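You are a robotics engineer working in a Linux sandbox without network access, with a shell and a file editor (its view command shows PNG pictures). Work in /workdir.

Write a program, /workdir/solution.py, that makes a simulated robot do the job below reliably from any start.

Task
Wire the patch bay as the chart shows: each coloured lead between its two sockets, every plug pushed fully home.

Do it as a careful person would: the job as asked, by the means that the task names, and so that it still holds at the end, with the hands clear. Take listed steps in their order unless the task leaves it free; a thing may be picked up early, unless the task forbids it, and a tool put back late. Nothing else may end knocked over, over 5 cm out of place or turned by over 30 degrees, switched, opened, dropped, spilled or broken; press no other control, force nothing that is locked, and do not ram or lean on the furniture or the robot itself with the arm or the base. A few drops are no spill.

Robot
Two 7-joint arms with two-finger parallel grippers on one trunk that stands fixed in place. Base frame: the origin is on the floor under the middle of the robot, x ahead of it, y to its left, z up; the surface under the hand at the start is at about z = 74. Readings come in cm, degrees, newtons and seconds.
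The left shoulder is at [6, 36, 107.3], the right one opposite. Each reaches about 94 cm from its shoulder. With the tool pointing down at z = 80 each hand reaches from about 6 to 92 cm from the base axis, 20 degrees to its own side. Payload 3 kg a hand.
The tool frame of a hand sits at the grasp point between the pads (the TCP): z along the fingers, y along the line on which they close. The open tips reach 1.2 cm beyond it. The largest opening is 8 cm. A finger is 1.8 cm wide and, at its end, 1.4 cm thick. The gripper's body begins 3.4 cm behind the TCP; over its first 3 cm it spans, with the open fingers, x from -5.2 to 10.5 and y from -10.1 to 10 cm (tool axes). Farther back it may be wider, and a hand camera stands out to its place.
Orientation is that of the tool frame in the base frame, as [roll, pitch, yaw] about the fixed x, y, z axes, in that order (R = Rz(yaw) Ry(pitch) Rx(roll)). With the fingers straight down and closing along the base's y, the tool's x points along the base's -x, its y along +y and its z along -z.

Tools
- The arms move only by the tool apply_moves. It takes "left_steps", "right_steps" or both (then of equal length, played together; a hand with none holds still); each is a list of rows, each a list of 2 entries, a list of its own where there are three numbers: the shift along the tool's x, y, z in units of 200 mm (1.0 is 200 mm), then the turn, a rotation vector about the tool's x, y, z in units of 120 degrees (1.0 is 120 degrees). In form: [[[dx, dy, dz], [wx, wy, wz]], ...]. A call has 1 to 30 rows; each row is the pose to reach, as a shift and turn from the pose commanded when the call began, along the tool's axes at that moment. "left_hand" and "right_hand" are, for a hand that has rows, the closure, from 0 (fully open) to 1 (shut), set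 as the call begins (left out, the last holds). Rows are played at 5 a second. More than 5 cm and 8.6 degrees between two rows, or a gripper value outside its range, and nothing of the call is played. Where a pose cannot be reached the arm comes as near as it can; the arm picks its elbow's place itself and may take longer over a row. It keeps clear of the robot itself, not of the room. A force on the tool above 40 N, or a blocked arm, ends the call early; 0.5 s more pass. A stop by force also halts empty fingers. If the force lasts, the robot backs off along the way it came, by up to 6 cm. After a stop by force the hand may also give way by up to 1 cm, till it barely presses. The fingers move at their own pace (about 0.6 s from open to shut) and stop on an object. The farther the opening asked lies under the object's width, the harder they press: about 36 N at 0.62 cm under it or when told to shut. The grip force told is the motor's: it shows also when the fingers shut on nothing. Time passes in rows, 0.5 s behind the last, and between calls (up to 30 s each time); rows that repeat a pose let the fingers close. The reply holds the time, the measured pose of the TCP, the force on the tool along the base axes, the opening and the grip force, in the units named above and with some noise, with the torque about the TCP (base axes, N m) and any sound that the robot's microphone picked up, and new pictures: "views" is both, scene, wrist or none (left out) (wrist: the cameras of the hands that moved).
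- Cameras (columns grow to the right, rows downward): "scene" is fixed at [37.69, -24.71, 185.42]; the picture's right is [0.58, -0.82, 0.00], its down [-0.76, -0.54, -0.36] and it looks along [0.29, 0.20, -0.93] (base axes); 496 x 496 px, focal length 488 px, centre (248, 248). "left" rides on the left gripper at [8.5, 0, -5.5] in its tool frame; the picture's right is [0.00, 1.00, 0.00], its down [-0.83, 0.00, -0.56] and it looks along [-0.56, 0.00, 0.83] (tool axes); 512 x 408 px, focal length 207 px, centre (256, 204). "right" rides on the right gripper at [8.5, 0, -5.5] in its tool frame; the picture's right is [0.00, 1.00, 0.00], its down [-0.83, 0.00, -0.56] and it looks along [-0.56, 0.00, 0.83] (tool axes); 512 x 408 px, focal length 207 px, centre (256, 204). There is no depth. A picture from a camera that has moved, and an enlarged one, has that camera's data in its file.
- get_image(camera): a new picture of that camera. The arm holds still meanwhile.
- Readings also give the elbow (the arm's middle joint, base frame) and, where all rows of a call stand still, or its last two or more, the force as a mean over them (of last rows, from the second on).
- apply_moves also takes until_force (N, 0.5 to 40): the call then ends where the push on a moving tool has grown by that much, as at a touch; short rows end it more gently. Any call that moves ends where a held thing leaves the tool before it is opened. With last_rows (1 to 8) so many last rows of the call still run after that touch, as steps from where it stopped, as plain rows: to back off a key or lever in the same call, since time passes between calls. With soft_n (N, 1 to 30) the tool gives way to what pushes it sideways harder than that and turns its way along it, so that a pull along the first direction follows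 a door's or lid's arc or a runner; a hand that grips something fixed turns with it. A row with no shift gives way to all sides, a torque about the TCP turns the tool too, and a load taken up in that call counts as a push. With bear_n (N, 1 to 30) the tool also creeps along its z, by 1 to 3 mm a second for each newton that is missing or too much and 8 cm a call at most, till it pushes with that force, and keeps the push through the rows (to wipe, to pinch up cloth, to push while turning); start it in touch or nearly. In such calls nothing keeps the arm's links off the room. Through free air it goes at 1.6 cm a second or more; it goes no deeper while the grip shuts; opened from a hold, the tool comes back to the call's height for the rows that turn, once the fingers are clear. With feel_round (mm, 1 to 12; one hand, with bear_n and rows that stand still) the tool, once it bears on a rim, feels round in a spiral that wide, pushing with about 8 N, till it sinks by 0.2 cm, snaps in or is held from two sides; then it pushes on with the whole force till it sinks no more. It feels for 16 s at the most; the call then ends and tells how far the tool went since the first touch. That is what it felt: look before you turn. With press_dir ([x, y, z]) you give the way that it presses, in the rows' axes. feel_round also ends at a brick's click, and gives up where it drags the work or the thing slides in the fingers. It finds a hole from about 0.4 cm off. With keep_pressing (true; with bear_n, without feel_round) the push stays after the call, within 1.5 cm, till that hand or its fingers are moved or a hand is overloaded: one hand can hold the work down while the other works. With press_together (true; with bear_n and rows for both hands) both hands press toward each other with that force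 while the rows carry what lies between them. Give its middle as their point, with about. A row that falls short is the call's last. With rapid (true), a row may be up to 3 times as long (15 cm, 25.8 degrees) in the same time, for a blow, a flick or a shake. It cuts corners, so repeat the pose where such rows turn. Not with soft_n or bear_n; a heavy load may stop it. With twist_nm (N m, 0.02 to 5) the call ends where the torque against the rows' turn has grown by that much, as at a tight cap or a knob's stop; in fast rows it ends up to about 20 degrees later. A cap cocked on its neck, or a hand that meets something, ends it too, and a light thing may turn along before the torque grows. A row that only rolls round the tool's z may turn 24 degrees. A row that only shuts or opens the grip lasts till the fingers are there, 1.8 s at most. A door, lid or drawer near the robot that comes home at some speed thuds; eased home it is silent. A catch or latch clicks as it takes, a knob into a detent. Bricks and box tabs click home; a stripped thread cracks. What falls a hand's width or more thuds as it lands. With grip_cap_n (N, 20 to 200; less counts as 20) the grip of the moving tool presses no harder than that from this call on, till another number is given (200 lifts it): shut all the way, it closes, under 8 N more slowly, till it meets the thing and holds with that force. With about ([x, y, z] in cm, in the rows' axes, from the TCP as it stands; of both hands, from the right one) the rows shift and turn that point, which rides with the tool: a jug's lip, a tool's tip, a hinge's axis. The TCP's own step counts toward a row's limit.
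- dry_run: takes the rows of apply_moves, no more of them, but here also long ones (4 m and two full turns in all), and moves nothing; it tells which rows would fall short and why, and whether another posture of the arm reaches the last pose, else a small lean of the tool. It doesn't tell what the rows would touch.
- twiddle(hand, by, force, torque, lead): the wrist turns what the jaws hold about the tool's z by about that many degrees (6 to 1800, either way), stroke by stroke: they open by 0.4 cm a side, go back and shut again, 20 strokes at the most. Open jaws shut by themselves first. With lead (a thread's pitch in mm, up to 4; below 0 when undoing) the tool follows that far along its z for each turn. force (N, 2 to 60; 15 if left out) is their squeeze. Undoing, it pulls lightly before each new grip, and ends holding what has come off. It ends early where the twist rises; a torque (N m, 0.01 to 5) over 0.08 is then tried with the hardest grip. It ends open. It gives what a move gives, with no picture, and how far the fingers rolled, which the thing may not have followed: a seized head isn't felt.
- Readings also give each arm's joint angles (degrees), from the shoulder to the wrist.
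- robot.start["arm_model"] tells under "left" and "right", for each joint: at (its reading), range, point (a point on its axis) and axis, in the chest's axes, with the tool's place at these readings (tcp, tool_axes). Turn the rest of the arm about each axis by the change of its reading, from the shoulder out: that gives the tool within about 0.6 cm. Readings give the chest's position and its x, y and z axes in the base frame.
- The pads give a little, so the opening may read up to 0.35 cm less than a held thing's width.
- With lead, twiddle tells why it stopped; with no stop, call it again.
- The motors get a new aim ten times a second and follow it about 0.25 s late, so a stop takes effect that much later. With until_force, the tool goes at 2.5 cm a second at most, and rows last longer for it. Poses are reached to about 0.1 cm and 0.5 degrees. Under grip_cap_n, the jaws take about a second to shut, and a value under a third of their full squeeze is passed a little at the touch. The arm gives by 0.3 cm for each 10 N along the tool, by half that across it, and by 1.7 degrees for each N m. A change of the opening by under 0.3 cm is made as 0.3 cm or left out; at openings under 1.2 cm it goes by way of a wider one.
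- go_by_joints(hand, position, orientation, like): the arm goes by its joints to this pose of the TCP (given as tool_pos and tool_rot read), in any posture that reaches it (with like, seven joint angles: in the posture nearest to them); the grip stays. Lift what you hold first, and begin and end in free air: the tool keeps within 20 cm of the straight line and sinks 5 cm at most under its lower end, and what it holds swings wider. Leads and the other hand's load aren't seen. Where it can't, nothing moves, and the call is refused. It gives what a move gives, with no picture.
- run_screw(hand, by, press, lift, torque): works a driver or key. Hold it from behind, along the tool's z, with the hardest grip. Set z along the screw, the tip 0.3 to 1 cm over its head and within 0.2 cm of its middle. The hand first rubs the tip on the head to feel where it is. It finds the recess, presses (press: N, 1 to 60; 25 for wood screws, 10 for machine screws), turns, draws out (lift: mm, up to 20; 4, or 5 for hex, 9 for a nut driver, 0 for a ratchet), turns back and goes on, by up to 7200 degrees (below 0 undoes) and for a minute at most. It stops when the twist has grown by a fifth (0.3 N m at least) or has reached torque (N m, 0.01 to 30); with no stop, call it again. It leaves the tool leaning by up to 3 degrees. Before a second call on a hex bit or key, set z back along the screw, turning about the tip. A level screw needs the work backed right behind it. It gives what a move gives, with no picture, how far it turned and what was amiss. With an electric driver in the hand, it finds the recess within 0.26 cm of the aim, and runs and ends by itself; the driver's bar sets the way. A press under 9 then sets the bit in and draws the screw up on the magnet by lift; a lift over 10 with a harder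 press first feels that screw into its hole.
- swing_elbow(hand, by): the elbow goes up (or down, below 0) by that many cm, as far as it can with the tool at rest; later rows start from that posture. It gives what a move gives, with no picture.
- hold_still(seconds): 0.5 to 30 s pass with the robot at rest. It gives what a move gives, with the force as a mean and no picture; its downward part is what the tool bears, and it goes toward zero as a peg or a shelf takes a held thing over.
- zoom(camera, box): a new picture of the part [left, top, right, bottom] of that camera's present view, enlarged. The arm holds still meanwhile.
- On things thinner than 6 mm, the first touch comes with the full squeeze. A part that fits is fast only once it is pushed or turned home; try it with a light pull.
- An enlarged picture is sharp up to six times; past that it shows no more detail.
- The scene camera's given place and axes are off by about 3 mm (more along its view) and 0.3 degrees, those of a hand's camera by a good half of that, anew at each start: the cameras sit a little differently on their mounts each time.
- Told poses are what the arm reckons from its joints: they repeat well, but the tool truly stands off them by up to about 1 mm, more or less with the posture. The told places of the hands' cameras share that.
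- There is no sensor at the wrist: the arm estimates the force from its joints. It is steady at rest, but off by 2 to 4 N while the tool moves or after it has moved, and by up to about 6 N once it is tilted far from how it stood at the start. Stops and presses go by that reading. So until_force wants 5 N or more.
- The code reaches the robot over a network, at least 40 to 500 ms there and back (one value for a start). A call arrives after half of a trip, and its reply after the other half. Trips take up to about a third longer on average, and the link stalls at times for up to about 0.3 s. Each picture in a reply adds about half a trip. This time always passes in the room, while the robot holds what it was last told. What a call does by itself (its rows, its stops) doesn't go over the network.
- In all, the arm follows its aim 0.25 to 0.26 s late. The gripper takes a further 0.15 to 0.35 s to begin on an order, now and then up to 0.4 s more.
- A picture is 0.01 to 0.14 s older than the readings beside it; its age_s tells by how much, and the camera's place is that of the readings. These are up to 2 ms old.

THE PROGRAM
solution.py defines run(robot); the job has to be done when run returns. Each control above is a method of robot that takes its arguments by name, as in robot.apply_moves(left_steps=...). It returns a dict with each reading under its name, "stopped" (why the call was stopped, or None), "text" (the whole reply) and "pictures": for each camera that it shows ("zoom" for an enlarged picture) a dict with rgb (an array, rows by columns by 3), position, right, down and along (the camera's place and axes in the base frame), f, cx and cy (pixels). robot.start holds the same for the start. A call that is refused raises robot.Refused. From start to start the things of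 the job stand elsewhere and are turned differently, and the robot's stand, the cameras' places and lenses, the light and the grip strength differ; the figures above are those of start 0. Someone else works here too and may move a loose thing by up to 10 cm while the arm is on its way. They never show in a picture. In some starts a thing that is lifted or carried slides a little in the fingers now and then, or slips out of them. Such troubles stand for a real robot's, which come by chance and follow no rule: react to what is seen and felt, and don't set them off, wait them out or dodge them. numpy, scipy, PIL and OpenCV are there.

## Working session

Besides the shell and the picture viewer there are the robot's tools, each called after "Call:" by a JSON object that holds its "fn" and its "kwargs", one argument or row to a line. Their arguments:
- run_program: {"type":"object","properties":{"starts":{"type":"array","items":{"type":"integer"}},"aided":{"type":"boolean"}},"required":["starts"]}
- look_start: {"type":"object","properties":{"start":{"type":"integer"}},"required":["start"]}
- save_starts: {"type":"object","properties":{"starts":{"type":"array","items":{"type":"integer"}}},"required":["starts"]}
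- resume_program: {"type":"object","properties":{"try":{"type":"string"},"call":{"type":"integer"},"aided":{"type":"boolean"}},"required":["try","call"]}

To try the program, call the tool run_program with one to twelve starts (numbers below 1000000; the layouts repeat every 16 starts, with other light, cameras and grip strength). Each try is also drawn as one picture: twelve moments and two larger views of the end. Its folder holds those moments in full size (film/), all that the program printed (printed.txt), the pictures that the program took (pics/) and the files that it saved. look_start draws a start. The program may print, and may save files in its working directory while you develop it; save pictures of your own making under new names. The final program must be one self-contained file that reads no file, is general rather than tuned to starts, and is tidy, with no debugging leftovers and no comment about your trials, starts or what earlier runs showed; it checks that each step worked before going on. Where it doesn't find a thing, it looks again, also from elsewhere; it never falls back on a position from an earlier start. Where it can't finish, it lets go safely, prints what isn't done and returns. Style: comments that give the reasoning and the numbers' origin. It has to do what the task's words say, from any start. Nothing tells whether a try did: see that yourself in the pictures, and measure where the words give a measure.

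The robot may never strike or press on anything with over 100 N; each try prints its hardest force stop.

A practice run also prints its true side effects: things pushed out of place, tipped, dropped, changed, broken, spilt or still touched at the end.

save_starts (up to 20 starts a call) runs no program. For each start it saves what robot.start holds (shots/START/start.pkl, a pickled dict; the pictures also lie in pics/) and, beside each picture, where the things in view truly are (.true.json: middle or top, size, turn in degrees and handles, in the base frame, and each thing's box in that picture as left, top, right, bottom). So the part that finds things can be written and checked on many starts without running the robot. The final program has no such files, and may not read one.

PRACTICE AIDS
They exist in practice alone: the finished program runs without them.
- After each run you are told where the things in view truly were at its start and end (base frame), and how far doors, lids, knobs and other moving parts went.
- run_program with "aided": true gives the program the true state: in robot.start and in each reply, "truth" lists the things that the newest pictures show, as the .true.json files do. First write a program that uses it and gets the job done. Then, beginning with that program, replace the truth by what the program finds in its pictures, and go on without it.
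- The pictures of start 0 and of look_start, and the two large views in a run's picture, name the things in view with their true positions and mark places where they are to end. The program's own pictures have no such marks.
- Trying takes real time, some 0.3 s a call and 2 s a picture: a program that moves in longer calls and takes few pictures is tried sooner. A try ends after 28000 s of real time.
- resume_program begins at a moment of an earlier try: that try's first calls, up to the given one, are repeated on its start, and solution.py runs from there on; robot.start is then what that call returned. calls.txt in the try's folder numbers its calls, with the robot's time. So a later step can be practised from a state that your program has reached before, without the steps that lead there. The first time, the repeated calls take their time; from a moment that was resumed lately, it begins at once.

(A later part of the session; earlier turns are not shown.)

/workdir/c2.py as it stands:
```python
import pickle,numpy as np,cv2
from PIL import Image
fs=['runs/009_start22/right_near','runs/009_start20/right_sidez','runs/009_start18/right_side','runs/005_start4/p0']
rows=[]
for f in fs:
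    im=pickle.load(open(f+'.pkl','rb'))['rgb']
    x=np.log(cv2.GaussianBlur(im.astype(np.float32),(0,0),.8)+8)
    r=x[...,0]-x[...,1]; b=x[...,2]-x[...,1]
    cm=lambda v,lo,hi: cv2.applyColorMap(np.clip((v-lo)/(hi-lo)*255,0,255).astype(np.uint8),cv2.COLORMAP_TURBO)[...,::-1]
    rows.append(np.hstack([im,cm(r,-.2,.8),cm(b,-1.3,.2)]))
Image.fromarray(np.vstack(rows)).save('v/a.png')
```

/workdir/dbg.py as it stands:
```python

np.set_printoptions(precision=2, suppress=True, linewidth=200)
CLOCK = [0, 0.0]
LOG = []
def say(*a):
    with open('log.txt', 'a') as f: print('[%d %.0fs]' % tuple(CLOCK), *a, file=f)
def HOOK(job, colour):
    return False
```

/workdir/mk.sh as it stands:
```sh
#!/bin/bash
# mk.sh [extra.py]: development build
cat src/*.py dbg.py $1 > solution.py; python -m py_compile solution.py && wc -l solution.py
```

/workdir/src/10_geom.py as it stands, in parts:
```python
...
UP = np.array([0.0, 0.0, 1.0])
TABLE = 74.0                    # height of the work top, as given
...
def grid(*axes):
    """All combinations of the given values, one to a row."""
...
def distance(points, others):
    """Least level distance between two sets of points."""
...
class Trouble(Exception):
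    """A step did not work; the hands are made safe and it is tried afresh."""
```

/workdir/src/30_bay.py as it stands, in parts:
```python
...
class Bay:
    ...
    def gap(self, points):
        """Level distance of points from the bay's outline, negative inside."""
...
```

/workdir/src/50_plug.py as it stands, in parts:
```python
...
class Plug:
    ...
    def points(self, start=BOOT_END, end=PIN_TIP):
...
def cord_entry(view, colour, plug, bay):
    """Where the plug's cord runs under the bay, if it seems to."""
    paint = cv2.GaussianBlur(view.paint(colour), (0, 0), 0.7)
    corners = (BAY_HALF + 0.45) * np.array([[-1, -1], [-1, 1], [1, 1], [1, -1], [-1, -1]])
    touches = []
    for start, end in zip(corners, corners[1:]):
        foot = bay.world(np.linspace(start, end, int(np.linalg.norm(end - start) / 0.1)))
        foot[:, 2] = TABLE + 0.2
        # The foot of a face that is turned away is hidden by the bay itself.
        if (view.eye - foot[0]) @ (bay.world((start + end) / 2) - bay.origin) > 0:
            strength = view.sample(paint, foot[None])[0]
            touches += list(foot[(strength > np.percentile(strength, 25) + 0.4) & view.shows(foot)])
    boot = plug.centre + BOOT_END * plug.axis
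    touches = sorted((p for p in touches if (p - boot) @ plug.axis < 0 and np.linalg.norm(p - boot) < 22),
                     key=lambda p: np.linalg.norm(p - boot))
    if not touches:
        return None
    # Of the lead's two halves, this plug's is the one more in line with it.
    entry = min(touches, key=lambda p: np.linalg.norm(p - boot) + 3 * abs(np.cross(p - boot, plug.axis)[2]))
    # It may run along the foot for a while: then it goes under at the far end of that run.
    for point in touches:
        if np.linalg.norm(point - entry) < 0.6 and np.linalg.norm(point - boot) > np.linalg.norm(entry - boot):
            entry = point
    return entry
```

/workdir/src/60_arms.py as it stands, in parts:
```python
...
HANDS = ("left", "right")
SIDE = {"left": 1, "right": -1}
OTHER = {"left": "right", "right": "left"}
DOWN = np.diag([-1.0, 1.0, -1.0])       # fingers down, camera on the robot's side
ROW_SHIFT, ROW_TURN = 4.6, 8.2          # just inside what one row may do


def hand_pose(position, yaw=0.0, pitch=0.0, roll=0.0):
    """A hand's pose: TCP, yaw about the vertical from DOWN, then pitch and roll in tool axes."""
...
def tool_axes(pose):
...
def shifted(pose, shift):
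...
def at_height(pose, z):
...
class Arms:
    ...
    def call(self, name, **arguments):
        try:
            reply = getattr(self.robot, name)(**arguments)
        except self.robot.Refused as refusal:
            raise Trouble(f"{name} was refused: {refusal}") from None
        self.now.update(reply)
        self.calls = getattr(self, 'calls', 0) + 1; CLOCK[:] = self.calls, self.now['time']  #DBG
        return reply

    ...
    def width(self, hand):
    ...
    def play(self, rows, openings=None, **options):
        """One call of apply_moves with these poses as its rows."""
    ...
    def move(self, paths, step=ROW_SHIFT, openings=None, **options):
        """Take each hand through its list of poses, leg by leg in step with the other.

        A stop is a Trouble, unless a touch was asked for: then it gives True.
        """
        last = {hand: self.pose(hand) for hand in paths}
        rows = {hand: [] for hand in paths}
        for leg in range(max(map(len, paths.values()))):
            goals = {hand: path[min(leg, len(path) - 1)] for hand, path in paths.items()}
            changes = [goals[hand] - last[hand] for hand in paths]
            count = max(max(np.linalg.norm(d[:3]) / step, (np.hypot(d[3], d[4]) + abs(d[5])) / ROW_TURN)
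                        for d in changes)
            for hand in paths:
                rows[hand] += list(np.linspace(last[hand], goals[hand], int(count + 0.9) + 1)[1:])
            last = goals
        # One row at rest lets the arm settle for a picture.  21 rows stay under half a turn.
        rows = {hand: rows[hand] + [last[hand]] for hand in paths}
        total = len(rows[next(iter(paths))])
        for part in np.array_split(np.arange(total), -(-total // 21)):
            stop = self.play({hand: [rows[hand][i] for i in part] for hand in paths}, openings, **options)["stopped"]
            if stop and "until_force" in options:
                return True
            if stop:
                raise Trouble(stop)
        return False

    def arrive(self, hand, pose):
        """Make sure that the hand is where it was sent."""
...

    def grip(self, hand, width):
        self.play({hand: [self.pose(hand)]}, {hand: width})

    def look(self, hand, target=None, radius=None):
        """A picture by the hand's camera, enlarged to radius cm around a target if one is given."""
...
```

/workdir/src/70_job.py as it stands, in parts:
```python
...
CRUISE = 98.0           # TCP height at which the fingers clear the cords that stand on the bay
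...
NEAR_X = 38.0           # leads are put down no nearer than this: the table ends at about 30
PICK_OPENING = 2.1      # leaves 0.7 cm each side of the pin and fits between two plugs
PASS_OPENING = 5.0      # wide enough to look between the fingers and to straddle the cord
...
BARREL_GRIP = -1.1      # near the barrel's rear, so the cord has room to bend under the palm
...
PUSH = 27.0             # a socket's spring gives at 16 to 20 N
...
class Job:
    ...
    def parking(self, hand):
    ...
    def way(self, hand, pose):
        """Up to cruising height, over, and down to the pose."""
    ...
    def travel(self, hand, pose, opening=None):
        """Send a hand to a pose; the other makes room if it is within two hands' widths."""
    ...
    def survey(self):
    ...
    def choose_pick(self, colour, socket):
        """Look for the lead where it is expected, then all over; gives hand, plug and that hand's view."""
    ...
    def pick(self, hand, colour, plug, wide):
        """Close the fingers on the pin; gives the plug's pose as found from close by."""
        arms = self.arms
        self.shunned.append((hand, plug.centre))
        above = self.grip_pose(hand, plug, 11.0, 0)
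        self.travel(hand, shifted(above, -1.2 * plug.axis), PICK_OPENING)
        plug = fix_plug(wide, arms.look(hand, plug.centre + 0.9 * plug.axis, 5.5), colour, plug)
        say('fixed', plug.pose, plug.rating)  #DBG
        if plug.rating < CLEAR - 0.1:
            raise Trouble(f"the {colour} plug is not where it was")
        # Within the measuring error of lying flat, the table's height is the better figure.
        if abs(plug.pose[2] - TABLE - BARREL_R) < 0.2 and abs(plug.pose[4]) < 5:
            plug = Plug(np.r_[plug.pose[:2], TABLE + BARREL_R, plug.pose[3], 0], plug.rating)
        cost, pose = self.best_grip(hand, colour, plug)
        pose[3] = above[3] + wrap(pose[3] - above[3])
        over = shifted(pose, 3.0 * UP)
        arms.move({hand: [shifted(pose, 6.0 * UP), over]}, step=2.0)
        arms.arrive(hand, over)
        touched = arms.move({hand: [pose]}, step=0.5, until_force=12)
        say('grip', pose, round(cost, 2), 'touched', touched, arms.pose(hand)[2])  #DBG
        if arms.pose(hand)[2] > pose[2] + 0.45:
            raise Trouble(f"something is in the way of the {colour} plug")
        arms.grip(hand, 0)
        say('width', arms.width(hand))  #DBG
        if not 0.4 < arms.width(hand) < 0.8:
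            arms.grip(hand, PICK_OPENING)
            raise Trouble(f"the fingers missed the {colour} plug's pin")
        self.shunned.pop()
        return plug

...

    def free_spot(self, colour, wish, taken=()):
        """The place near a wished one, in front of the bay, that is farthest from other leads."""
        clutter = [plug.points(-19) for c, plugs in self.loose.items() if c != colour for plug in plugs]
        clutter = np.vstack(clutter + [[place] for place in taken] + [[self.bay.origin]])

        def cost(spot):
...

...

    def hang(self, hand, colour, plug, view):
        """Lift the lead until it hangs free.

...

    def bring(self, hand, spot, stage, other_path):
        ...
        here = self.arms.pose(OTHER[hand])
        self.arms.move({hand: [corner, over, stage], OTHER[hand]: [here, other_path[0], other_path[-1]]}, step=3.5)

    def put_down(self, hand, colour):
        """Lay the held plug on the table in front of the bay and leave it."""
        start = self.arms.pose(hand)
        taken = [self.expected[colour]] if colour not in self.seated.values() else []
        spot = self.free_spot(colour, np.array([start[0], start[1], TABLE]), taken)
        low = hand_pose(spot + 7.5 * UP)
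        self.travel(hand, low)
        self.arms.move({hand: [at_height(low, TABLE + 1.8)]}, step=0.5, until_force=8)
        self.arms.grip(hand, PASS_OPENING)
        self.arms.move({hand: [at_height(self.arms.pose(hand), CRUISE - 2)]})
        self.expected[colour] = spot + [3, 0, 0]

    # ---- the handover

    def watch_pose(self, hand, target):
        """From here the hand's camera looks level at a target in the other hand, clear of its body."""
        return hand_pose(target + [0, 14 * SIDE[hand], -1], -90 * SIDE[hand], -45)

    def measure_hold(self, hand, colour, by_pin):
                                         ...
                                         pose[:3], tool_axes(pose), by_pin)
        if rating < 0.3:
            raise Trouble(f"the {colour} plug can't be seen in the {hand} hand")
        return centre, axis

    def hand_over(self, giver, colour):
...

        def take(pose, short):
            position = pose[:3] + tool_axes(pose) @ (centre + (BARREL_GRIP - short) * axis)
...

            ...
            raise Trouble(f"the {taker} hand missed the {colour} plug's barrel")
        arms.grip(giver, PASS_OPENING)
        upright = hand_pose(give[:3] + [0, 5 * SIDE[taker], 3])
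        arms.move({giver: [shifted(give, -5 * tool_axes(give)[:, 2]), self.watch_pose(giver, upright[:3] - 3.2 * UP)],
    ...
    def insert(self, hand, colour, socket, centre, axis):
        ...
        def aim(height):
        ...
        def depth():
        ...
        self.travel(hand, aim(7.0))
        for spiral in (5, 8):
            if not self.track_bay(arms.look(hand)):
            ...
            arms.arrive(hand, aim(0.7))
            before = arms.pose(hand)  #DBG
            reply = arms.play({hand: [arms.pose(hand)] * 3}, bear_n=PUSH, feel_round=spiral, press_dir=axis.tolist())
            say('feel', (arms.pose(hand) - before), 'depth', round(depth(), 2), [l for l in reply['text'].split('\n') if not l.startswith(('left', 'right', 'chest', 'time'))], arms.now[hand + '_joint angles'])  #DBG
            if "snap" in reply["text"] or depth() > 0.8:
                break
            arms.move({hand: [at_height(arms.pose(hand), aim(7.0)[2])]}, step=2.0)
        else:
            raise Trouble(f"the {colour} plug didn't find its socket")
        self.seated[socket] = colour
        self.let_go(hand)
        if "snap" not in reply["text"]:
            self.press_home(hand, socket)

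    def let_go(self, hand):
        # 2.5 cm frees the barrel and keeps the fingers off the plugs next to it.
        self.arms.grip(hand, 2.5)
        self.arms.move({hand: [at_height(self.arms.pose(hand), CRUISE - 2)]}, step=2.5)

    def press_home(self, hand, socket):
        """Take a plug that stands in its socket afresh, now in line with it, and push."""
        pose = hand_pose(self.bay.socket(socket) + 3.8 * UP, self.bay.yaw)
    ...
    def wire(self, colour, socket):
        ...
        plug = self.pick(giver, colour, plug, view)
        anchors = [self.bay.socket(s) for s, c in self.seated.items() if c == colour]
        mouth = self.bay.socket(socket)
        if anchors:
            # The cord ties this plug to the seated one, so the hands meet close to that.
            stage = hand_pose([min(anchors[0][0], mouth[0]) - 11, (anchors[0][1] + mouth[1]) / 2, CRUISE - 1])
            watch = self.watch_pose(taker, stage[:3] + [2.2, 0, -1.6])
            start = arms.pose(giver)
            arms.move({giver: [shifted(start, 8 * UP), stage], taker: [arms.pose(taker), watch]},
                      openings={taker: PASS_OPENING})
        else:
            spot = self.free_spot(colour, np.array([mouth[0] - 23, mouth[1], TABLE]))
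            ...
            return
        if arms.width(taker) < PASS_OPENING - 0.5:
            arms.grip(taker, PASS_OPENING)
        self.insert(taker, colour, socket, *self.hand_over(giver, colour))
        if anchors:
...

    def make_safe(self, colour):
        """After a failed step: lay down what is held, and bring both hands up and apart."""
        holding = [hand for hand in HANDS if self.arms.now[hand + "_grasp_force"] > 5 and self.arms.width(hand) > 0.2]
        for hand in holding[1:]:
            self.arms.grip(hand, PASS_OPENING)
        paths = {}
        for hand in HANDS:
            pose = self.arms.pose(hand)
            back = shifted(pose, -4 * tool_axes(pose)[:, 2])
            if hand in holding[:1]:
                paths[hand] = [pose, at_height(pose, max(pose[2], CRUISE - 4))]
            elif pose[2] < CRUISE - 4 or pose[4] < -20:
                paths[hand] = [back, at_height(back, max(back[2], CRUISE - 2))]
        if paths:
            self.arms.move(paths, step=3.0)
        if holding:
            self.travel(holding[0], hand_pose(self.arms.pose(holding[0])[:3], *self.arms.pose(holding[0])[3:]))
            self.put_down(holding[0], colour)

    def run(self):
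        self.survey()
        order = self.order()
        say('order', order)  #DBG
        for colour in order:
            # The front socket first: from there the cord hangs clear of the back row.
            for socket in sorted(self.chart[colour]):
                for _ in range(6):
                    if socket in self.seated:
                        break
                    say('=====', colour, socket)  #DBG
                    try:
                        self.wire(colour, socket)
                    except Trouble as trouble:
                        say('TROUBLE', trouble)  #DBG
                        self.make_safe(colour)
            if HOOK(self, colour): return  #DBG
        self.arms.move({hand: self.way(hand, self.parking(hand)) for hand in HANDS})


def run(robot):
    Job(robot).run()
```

View /workdir/v/a.png

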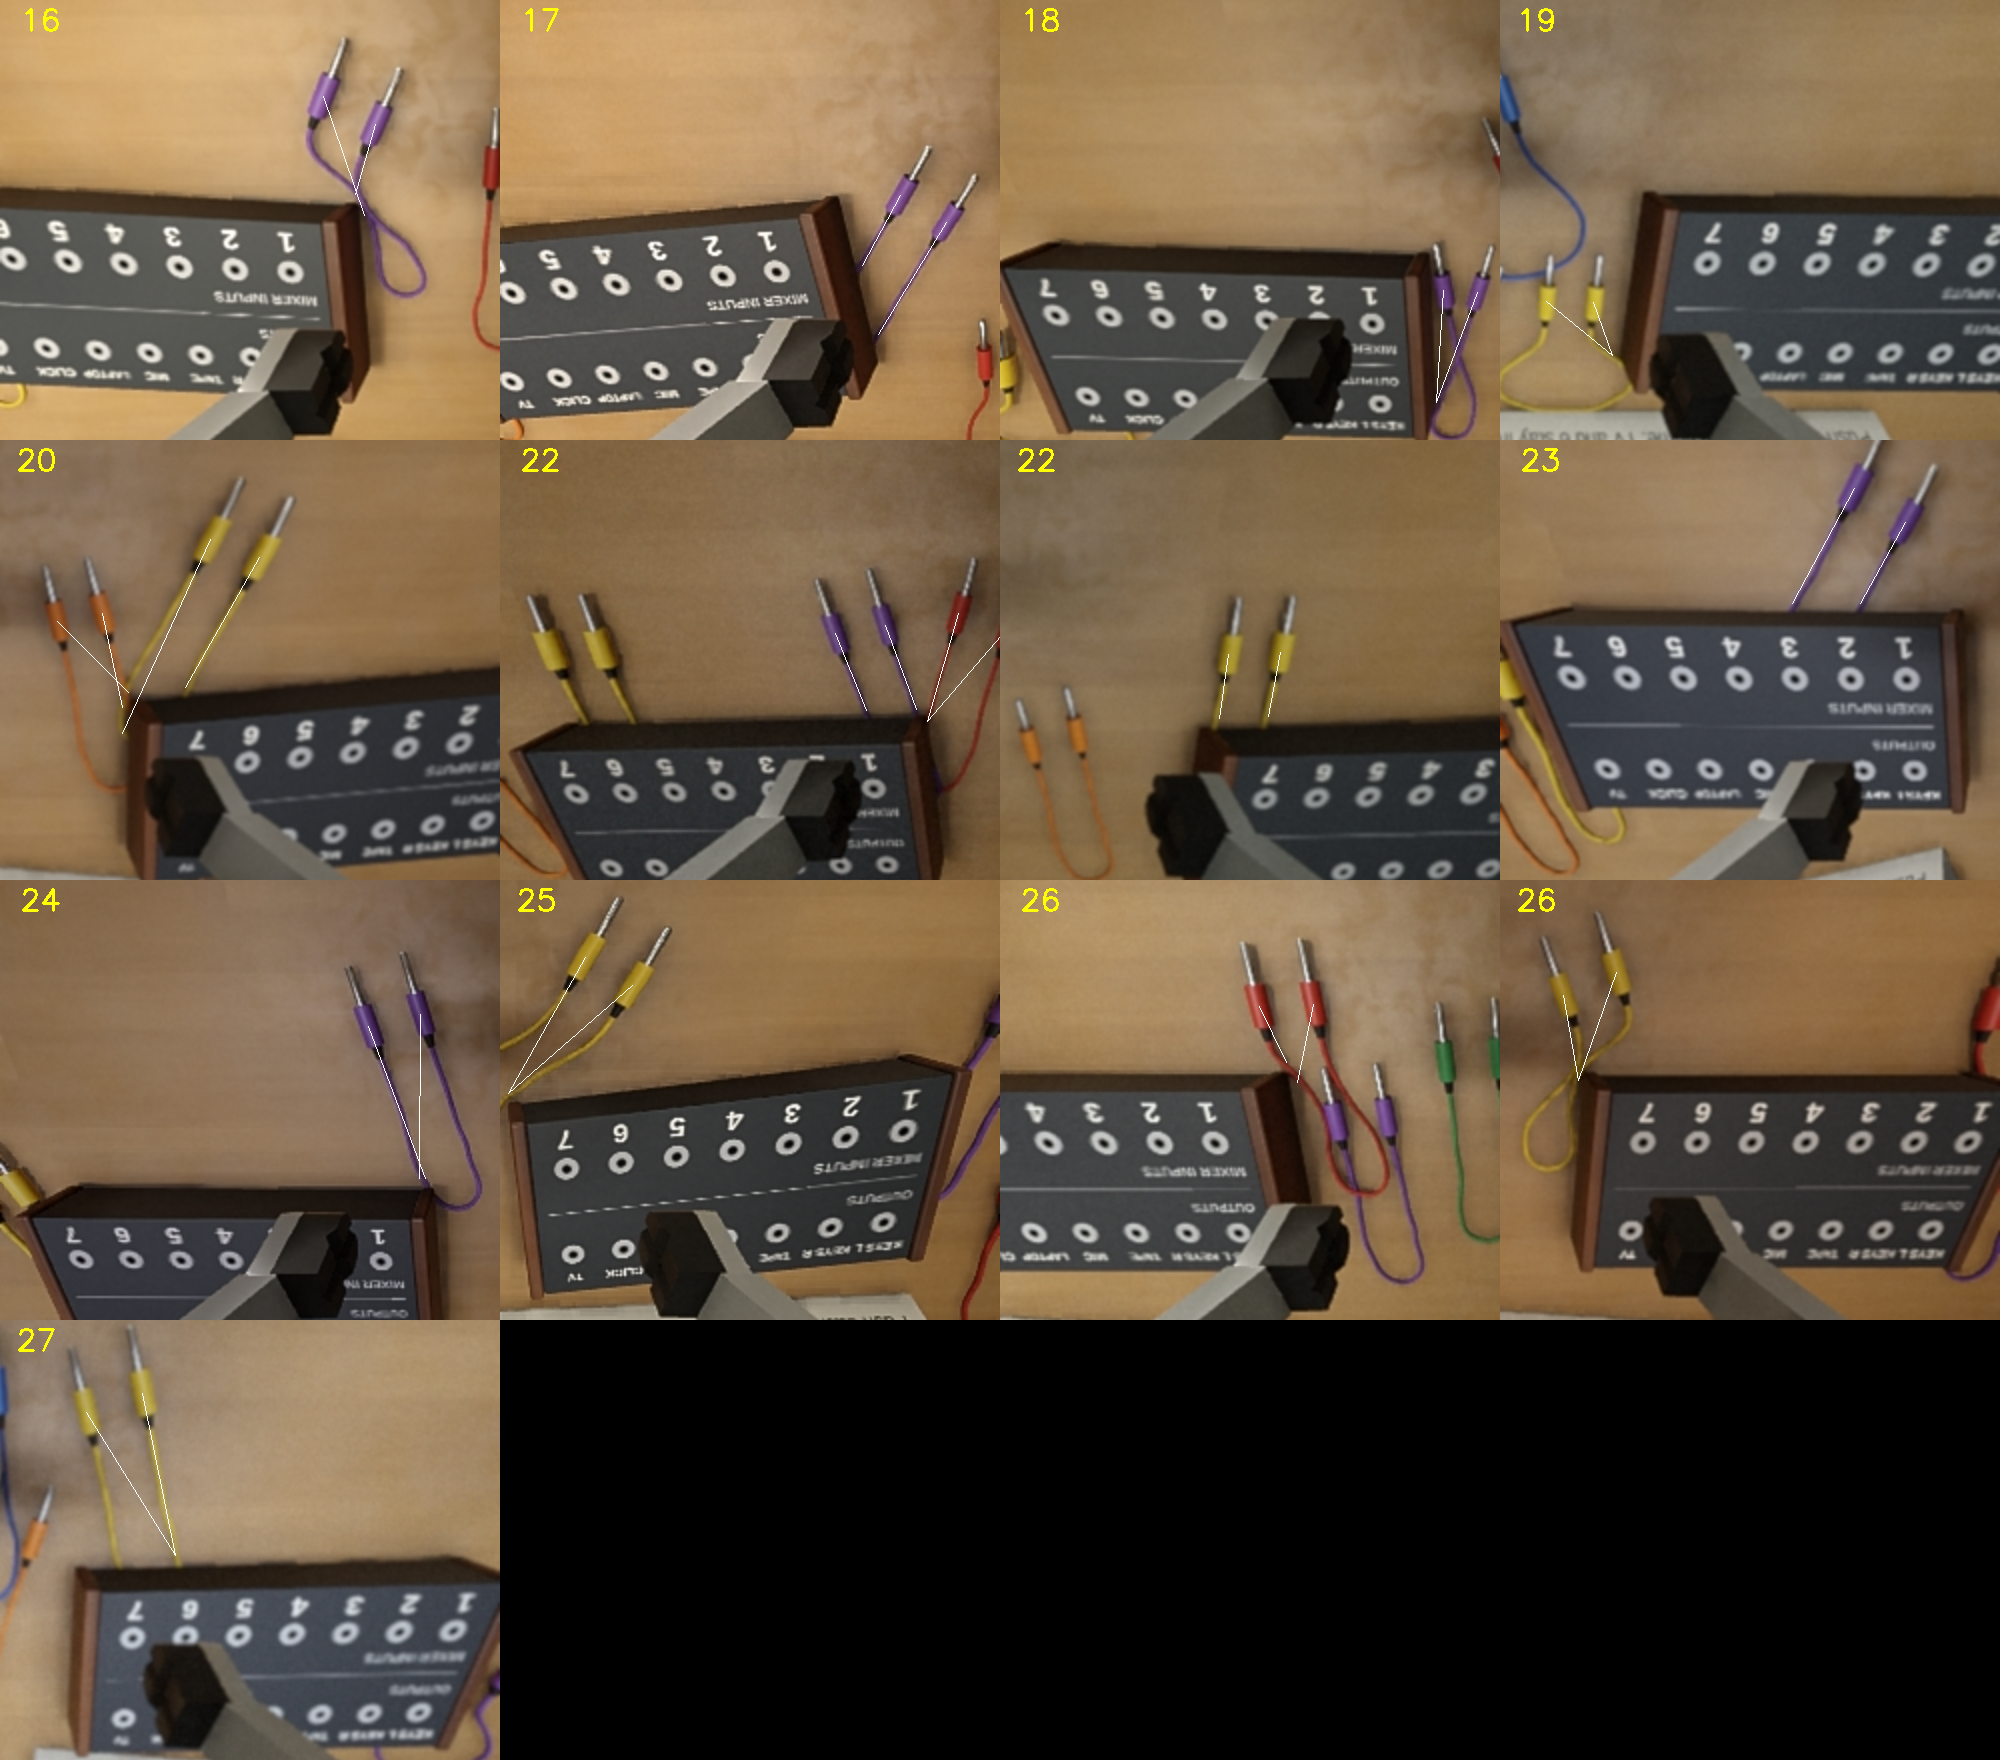

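```bash
cd /workdir && python - <<'EOF'
s=open('src/50_plug.py').read()
s=s.replace("np.percentile(strength, 25) + 0.4)","np.percentile(strength, 25) + 0.3)")
open('src/50_plug.py','w').write(s)

s=open('src/60_arms.py').read()
s=s.replace("int(count + 0.9) + 1)[1:])","int(count + 0.97) + 1)[1:])")
s=s.replace('''        self.calls = getattr(self, 'calls', 0) + 1; CLOCK[:] = self.calls, self.now['time']  #DBG
''','''        TRACE(self, name, arguments, reply)  #DBG
''')
s=s.replace('''    def grip(self, hand, width):''','''    def twisted(self, hand):
        """Whether the arm has wound itself up: the elbow drifts a little with every swing of the wrist."""
        joints = self.now[hand + "_joint angles"]
        return max(abs(joints[2]), abs(joints[4])) > 50

    def untwist(self, hand):
        self.call("go_by_joints", hand=hand, position=self.now[hand + "_tool_pos"],
                  orientation=self.now[hand + "_tool_rot"], like=EASY_POSTURE)

    def grip(self, hand, width):''')
s=s.replace('''ROW_SHIFT, ROW_TURN = 4.6, 8.2          # just inside what one row may do
''','''ROW_SHIFT, ROW_TURN = 4.6, 8.2          # just inside what one row may do
EASY_POSTURE = [0, -10, 0, 125, 0, 65, 0]       # elbow on top, about as the arms start
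''')
open('src/60_arms.py','w').write(s)

s=open('src/70_job.py').read()
a=s.index('    def free_spot'); b=s.index('    def hang')
s=s[:a]+'''    def anchor(self, colour):
        """Where the lead is plugged in already, if it is."""
        return next((self.bay.socket(socket) for socket, c in self.seated.items() if c == colour), None)

    def free_spot(self, colour, wish, taken=()):
        """The place near a wished one, in front of the bay, that is farthest from other leads."""
        clutter = [plug.points(-19) for c, plugs in self.loose.items() if c != colour for plug in plugs]
        clutter = np.vstack(clutter + [[place] for place in taken] + [[self.bay.origin]])
        anchor = self.anchor(colour)

        def cost(spot):
            lying = spot + np.arange(0, 9, 2)[:, None] * [1, 0, 0]
            taut = 0 if anchor is None else max(np.linalg.norm((spot - anchor)[:2]) - TETHER, 0)
            return (np.linalg.norm(spot - wish) + 3 * max(8 - distance(lying, clutter), 0)
                    + 3 * max(13 - self.bay.gap(spot), 0) + 20 * taut)

        return min(grid(np.arange(NEAR_X, 60, 2), wish[1] + np.arange(-20, 21, 2), [wish[2]]), key=cost)

'''+s[b:]
a=s.index('    def put_down'); b=s.index('    # ---- the handover')
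s=s[:a]+'''    def put_down(self, hand, colour):
        """Lay the held plug on the table in front of the bay, pointing away from it, and leave it."""
        start = self.arms.pose(hand)
        anchor = self.anchor(colour)
        if anchor is None:
            spot = self.free_spot(colour, np.array([NEAR_X + 4, start[1], TABLE]), [self.expected[colour]])
        else:
            spot = self.free_spot(colour, np.array([anchor[0] - TETHER, anchor[1], TABLE]))
        # A plug held by its barrel hangs pin down: slanted, it can only fall over one way.
        end_on = self.arms.width(hand) > 1.0
        low = hand_pose(spot + (4.6 if end_on else 2.0) * UP, 0, 40 * end_on)
        self.travel(hand, shifted(low, 5 * UP))
        self.arms.move({hand: [low]}, step=0.5, until_force=8)
        self.arms.grip(hand, PASS_OPENING)
        self.arms.move({hand: [shifted(low, 6 * UP), hand_pose([*low[:2], CRUISE - 2])]})
        self.expected[colour] = spot

'''+s[b:]

s=s.replace("        if rating < 0.3:\n            raise Trouble(f\"the {colour} plug can't be seen","        if rating < 0.22 or self.arms.width(hand) < 0.3:\n            raise Trouble(f\"the {colour} plug can't be seen")

a=s.index('        def take(pose, short):'); b=s.index('        arms.grip(giver, PASS_OPENING)\n        upright')
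s=s[:a]+'''        def take(short, above):
            pose = hand_pose(give[:3] + tool_axes(give) @ (centre + (BARREL_GRIP - short) * axis),
                             -90 * SIDE[taker], lean)
            return shifted(pose, -above * tool_axes(pose)[:, 0])

        # The taker comes from above, over the cord, once the giver's body has swung out of the way.
        arms.move({giver: [0.3 * stage + 0.7 * give, give],
                   taker: [at_height(watch, take(8, 4)[2] + 1), take(8, 4)]}, openings={taker: PICK_OPENING})
        arms.arrive(giver, give)
        give = arms.pose(giver)
        grasp = take(0, 0)
        for opening in (PICK_OPENING, 1.8, 3.5):
            # The last stretch is sideways, so that the fingers' edges comb the cord off the barrel.
            arms.move({taker: [take(3, 2.2), take(0, 2.0), take(0, -0.5), grasp]}, step=1.4, openings={taker: opening})
            arms.arrive(taker, grasp)
            arms.grip(taker, 0)
            say('took', arms.width(taker), arms.now[taker + '_force'], arms.now[giver + '_force'])  #DBG
            SNAP(self, taker)  #DBG
            # The barrel alone reads 1.3; with the cord pinched beside it, it would squirt out.
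            if 1.15 < arms.width(taker) < 1.42:
                break
            arms.grip(taker, 3.5)
            arms.move({taker: [take(0, 2.0), take(3, 2.2)]}, step=1.4)
        else:
            arms.move({taker: [take(8, 4)]})
            raise Trouble(f"the {taker} hand missed the {colour} plug's barrel")
'''+s[b:]

a=s.index("            before = arms.pose(hand)  #DBG"); b=s.index('    def let_go')
s=s[:a]+'''            before = arms.pose(hand)  #DBG
            reply = arms.play({hand: [arms.pose(hand)] * 3}, bear_n=PUSH, feel_round=spiral, press_dir=axis.tolist())
            say('feel', (arms.pose(hand) - before), 'depth', round(depth(), 2), 'snap' in reply['text'], reply['stopped'][:60], arms.width(hand))  #DBG
            if "snap" not in reply["text"] and depth() > 0.5:
                # It is in, but binds: push on with a yielding hand, which lets the socket steer.
                reply = arms.play({hand: [arms.pose(hand)] * 10}, bear_n=30, soft_n=2)
                say('soft', (arms.pose(hand) - before), 'depth', round(depth(), 2), 'snap' in reply['text'], arms.width(hand))  #DBG
            if arms.width(hand) < 1.0:
                raise Trouble(f"the {colour} plug has slipped out of the fingers")
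            if "snap" in reply["text"] or depth() > 1.8:
                break
            arms.move({hand: [shifted(arms.pose(hand), 2 * UP), at_height(arms.pose(hand), aim(7.0)[2])]}, step=2.0)
        else:
            raise Trouble(f"the {colour} plug didn't find its socket")
        self.seated[socket] = colour
        self.let_go(hand)
        if "snap" not in reply["text"]:
            self.press_home(hand, socket)

'''+s[b:]
s=s.replace("for spiral in (5, 8):","for spiral in (5, 8, 11):")

s=s.replace('''        anchors = [self.bay.socket(s) for s, c in self.seated.items() if c == colour]
        mouth = self.bay.socket(socket)
        if anchors:''','''        anchor, mouth = self.anchor(colour), self.bay.socket(socket)
        if anchor is not None:''')
s=s.replace("[min(anchors[0][0], mouth[0]) - 11, (anchors[0][1] + mouth[1]) / 2, CRUISE - 1]","[min(anchor[0], mouth[0]) - 11, (anchor[1] + mouth[1]) / 2, CRUISE - 1]")
s=s.replace('''            arms.move({giver: [shifted(start, 8 * UP), stage], taker: [arms.pose(taker), watch]},
                      openings={taker: PASS_OPENING})
''','''            arms.move({giver: [shifted(start, 8 * UP), stage], taker: [arms.pose(taker), watch]})
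''')
s=s.replace('''        if arms.width(taker) < PASS_OPENING - 0.5:
            arms.grip(taker, PASS_OPENING)
''','''        if arms.width(taker) < PASS_OPENING - 0.5:
            arms.grip(taker, PASS_OPENING)
''')
s=s.replace('''        if anchors:
            self.loose[colour] = []
''','''        if anchor is not None:
            self.loose[colour] = []
''')
s=s.replace('''        arms = self.arms
        giver, plug, view = self.choose_pick(colour, socket)
''','''        arms = self.arms
        for hand in HANDS:
            if arms.twisted(hand):
                self.travel(hand, self.parking(hand))
                arms.untwist(hand)
        giver, plug, view = self.choose_pick(colour, socket)
''')
a=s.index('    def make_safe'); 
s=s[:a]+'''    def make_safe(self, colour):
        """After a failed step: bring both hands up and apart, and lay down what is held."""
        arms = self.arms
        holding = [hand for hand in HANDS if arms.now[hand + "_grasp_force"] > 5 and arms.width(hand) > 0.2]
        for hand in sorted(HANDS, key=lambda hand: hand in holding[:1]):
            try:
                if hand in holding[1:]:
                    arms.grip(hand, PASS_OPENING)
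                pose = arms.pose(hand)
                if pose[4] < -20:
                    # Leaning toward the other hand: back out the way it came.
                    back = shifted(pose, -5 * tool_axes(pose)[:, 2] * (hand not in holding[:1]))
                    aside = 0 if hand in holding[:1] else 16 * SIDE[hand]
                    arms.move({hand: [back, hand_pose(back[:3] + [0, aside, 0])]})
                elif pose[2] < CRUISE - 4:
                    arms.move({hand: [at_height(pose, CRUISE - 4)]}, step=2.5)
                if hand in holding[:1]:
                    self.put_down(hand, colour)
            except Trouble as trouble:
                say('UNSAFE', trouble)  #DBG
                arms.grip(hand, PASS_OPENING)

    def run(self):
        self.survey()
        order = self.order()
        say('order', order)  #DBG
        for colour in order:
            # The front socket first: from there the cord hangs clear of the back row.
            for socket in sorted(self.chart[colour]):
                for _ in range(3):
                    if socket in self.seated:
                        break
                    say('=====', colour, socket)  #DBG
                    try:
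                        self.wire(colour, socket)
                    except Trouble as trouble:
                        say('TROUBLE', trouble)  #DBG
                        self.make_safe(colour)
                if socket not in self.seated: return HOOK(self, None)  #DBG
            if HOOK(self, colour): return  #DBG
        HOOK(self, None)  #DBG
        self.arms.move({hand: self.way(hand, self.parking(hand)) for hand in HANDS})


def run(robot):
    Job(robot).run()
'''
s=s.replace('''PICK_OPENING = 2.1 ''','''TETHER = 24.0           # how far from its seated plug a lead's other end may be laid: 33 cm less the sag
PICK_OPENING = 2.1 ''')
open('src/70_job.py','w').write(s)

open('dbg.py','w').write('''
import pickle
np.set_printoptions(precision=2, suppress=True, linewidth=200)
CLOCK = [0, 0.0]
def say(*a):
    with open('log.txt', 'a') as f: print('[%d %.0fs]' % tuple(CLOCK), *a, file=f)
def TRACE(arms, name, arguments, reply):
    CLOCK[:] = CLOCK[0] + 1, arms.now['time']
    with open('trace.txt', 'a') as f:
        line = '[%d %.1fs] %s' % (*CLOCK, name[:5])
        for h in HANDS:
            if h + '_steps' in arguments or arguments.get('hand') == h:
                line += ' | %s %s w%.2f F%s J%s' % (h[0], arms.pose(h).round(1).tolist(), arms.width(h), np.round(arms.now[h + '_force']).astype(int).tolist(), np.round(arms.now[h + '_joint angles']).astype(int).tolist())
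        extra = [l for l in reply['text'].split('\\n') if l and not l.startswith(('left_', 'right_', 'chest', 'time'))]
        print(line, ' / '.join(extra)[:200] if name not in ('zoom', 'get_image') else '', file=f)
    for key, p in reply.get('pictures', {}).items():
        cv2.imwrite('c%03d_%s.jpg' % (CLOCK[0], key), p['rgb'][..., ::-1], [1, 92])
        pickle.dump({'pic': {k: v for k, v in p.items() if k != 'rgb'}, 'pose': {h: arms.pose(h) for h in HANDS}, 'err': arms.camera_error, 'camera': arguments.get('camera')}, open('c%03d.pkl' % CLOCK[0], 'wb'))
def SNAP(job, hand):
    if job.arms.width(hand) > 1.37 or job.arms.width(hand) < 1.2:
        job.arms.look(hand); job.arms.look(OTHER[hand])
def HOOK(job, colour):
    if colour is None:
        for y in (7, -7):
            hand = 'left' if y > 0 else 'right'
            job.travel(hand, hand_pose(job.bay.origin + [-9, y, 19], 0, -20), 8)
            job.arms.look(hand, job.bay.origin, 14)
            job.travel(hand, hand_pose(job.bay.origin + [2, y, 19], 0, 0), 8)
            job.arms.look(hand, job.bay.origin, 14)
        job.arms.move({hand: job.way(hand, job.parking(hand)) for hand in HANDS})
        job.arms.call('zoom', camera='scene', box=[100, 100, 400, 400])
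        pickle.dump((job.bay.pose, job.marks, job.seated), open('final.pkl', 'wb'))
    return False
''')
EOF
./mk.sh; grep -n "PASS_OPENING" src/70_job.py
```

```text
1313 solution.py
10:PASS_OPENING = 5.0      # wide enough to look between the fingers and to straddle the cord
336:        self.arms.grip(hand, PASS_OPENING)
394:        arms.grip(giver, PASS_OPENING)
492:        if arms.width(taker) < PASS_OPENING - 0.5:
493:            arms.grip(taker, PASS_OPENING)
505:                    arms.grip(hand, PASS_OPENING)
518:                arms.grip(hand, PASS_OPENING)
```

```bash
cd /workdir && python - <<'EOF'
s=open('src/70_job.py').read()
s=s.replace('''        if arms.width(taker) < PASS_OPENING - 0.5:
            arms.grip(taker, PASS_OPENING)
''','')
s=s.replace('''taker: [arms.pose(taker), watch]})
''','''taker: [arms.pose(taker), watch]},
                      openings={taker: PASS_OPENING})
''')
s=s.replace('''OTHER[hand]: [here, other_path[0], other_path[-1]]}, step=3.5)''','''OTHER[hand]: [here, other_path[0], other_path[-1]]},
                       step=3.5, openings={OTHER[hand]: PASS_OPENING})''')
s=s.replace("# wide enough to look between the fingers and to straddle the cord","# wide enough to look between the fingers")
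open('src/70_job.py','w').write(s)
EOF
./mk.sh
```

```text
1313 solution.py
```

Call:
{"fn": "run_program", "kwargs": {
  "starts": [16,21]
}}

```text
start 16: the program ran to its end; ended at 554 s after 309 calls; force stops 0; side effects: blue lead is still touched; picture: runs/015_start16/film.png
truly, at the start (base frame, cm): red patch lead middle [63.5, 25.5, 74.3]; red plug middle [52.3, 28.7, 74.7], turned -66.0 degrees; red plug middle [51.9, 24.5, 74.7], turned -88.0 degrees; blue patch lead middle [79.0, -49.1, 74.3]; blue plug middle [70.3, -41.5, 74.7], turned -20.0 degrees; blue plug middle [68.1, -45.1, 74.7], turned 50.0 degrees; yellow patch lead middle [69.8, -24.8, 74.3]; yellow plug middle [58.2, -23.5, 74.7], turned 62.0 degrees; yellow plug middle [58.5, -27.7, 74.7], turned 83.0 degrees; green patch lead middle [59.6, 38.9, 74.3]; green plug middle [47.9, 38.5, 74.7], turned 80.0 degrees; green plug middle [48.9, 34.4, 74.7], turned -66.0 degrees; orange patch lead middle [79.5, -33.0, 74.3]; orange plug middle [69.1, -30.2, 74.7], turned 97.0 degrees; orange plug middle [70.1, -34.3, 74.7], turned 98.0 degrees; purple patch lead middle [57.7, 14.4, 74.4]
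truly, at the end (base frame, cm): red patch lead middle [40.8, 40.0, 93.4]; red plug middle [38.6, 50.1, 91.4], turned -1.0 degrees; red plug middle [36.9, 41.5, 89.6], turned 55.0 degrees; blue patch lead middle [40.1, 44.3, 102.0]; blue plug middle [41.6, 47.9, 90.1], turned -123.0 degrees; blue plug middle [34.1, 43.6, 91.7], turned 47.0 degrees; yellow patch lead middle [42.6, 39.2, 90.4]; yellow plug middle [45.9, 35.1, 84.0], turned 50.0 degrees; yellow plug middle [44.5, 45.9, 87.7], turned 157.0 degrees; green plug middle [43.2, 35.4, 74.7], turned 120.0 degrees; green plug middle [47.4, 31.5, 74.7], turned 40.0 degrees; orange patch lead middle [55.6, 33.4, 87.8]; orange plug middle [51.9, 30.9, 80.4], turned 52.0 degrees; orange plug middle [50.5, 41.7, 84.0], turned -123.0 degrees; purple patch lead middle [51.1, 34.6, 85.1]; purple plug middle [53.5, 39.6, 82.2], turned -167.0 degrees

start 21: the program crashed; ended at 512 s after 229 calls; force stops 0; side effects: orange lead a is still touched; picture: runs/015_start21/film.png
truly, at the start (base frame, cm): red patch lead middle [55.9, 16.6, 74.3]; red plug middle [47.3, 16.5, 74.7], turned -105.0 degrees; red plug middle [45.7, 12.6, 74.7], turned 59.0 degrees; blue patch lead middle [82.1, -48.6, 74.3]; blue plug middle [70.6, -47.2, 74.7], turned 14.0 degrees; blue plug middle [70.8, -51.4, 74.7], turned 84.0 degrees; yellow patch lead middle [60.8, -31.7, 74.3]; yellow plug middle [50.2, -26.8, 74.7], turned 43.0 degrees; yellow plug middle [49.1, -30.9, 74.7], turned 64.0 degrees; green patch lead middle [75.5, 31.1, 74.3]; green plug middle [65.7, 37.5, 74.7], turned 46.0 degrees; green plug middle [64.1, 33.6, 74.7], turned -101.0 degrees; orange patch lead middle [78.0, -38.5,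 74.3]; orange plug middle [66.6, -35.9, 74.7], turned 55.0 degrees; orange plug middle [66.4, -40.1, 74.7], turned 76.0 degrees; purple patch lead middle [71.5, 14.9, 74.3]
truly, at the end (base frame, cm): red patch lead middle [66.4, 6.3, 81.7]; red plug middle [70.8, 4.4, 79.5], turned 157.0 degrees; red plug middle [63.0, -0.2, 79.5], turned 0.0 degrees; blue patch lead middle [82.1, -48.6, 74.3]; blue plug middle [70.6, -47.2, 74.7], turned 14.0 degrees; blue plug middle [70.8, -51.4, 74.7], turned 84.0 degrees; yellow patch lead middle [63.1, -9.3, 82.2]; yellow plug middle [63.7, -12.5, 79.5], turned 119.0 degrees; yellow plug middle [71.2, -3.8, 79.5], turned 54.0 degrees; green patch lead middle [75.5, 31.1, 74.3]; green plug middle [65.7, 37.5, 74.7], turned 46.0 degrees; green plug middle [64.1, 33.6, 74.7], turned -101.0 degrees; orange patch lead middle [55.3, -16.5, 83.6]; orange plug middle [65.7, -20.6, 82.1], turned 15.0 degrees; orange plug middle [46.2, -20.3, 74.8], turned -50.0 degrees; purple patch lead middle [69.8, -13.7, 82.6]
Traceback (most recent call last):
  File "solution.py", line 1280, in run
    Job(robot).run()
    ~~~~~~~~~~~~~~^^
  File "solution.py", line 1269, in run
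    self.wire(colour, socket)
    ~~~~~~~~~^^^^^^^^^^^^^^^^
  File "solution.py", line 1231, in wire
    self.insert(taker, colour, socket, *self.hand_over(giver, colour))
    ~~~~~~~~~~~^^^^^^^^^^^^^^^^^^^^^^^^^^^^^^^^^^^^^^^^^^^^^^^^^^^^^^^
  File "solution.py", line 1166, in insert
    say('feel', (arms.pose(hand) - before), 'depth', round(depth(), 2), 'snap' in reply['text'], reply['stopped'][:60], arms.width(hand))  #DBG
                                                                                                 ~~~~~~~~~~~~~~~~^^^^^
TypeError: 'NoneType' object is not subscriptable
```

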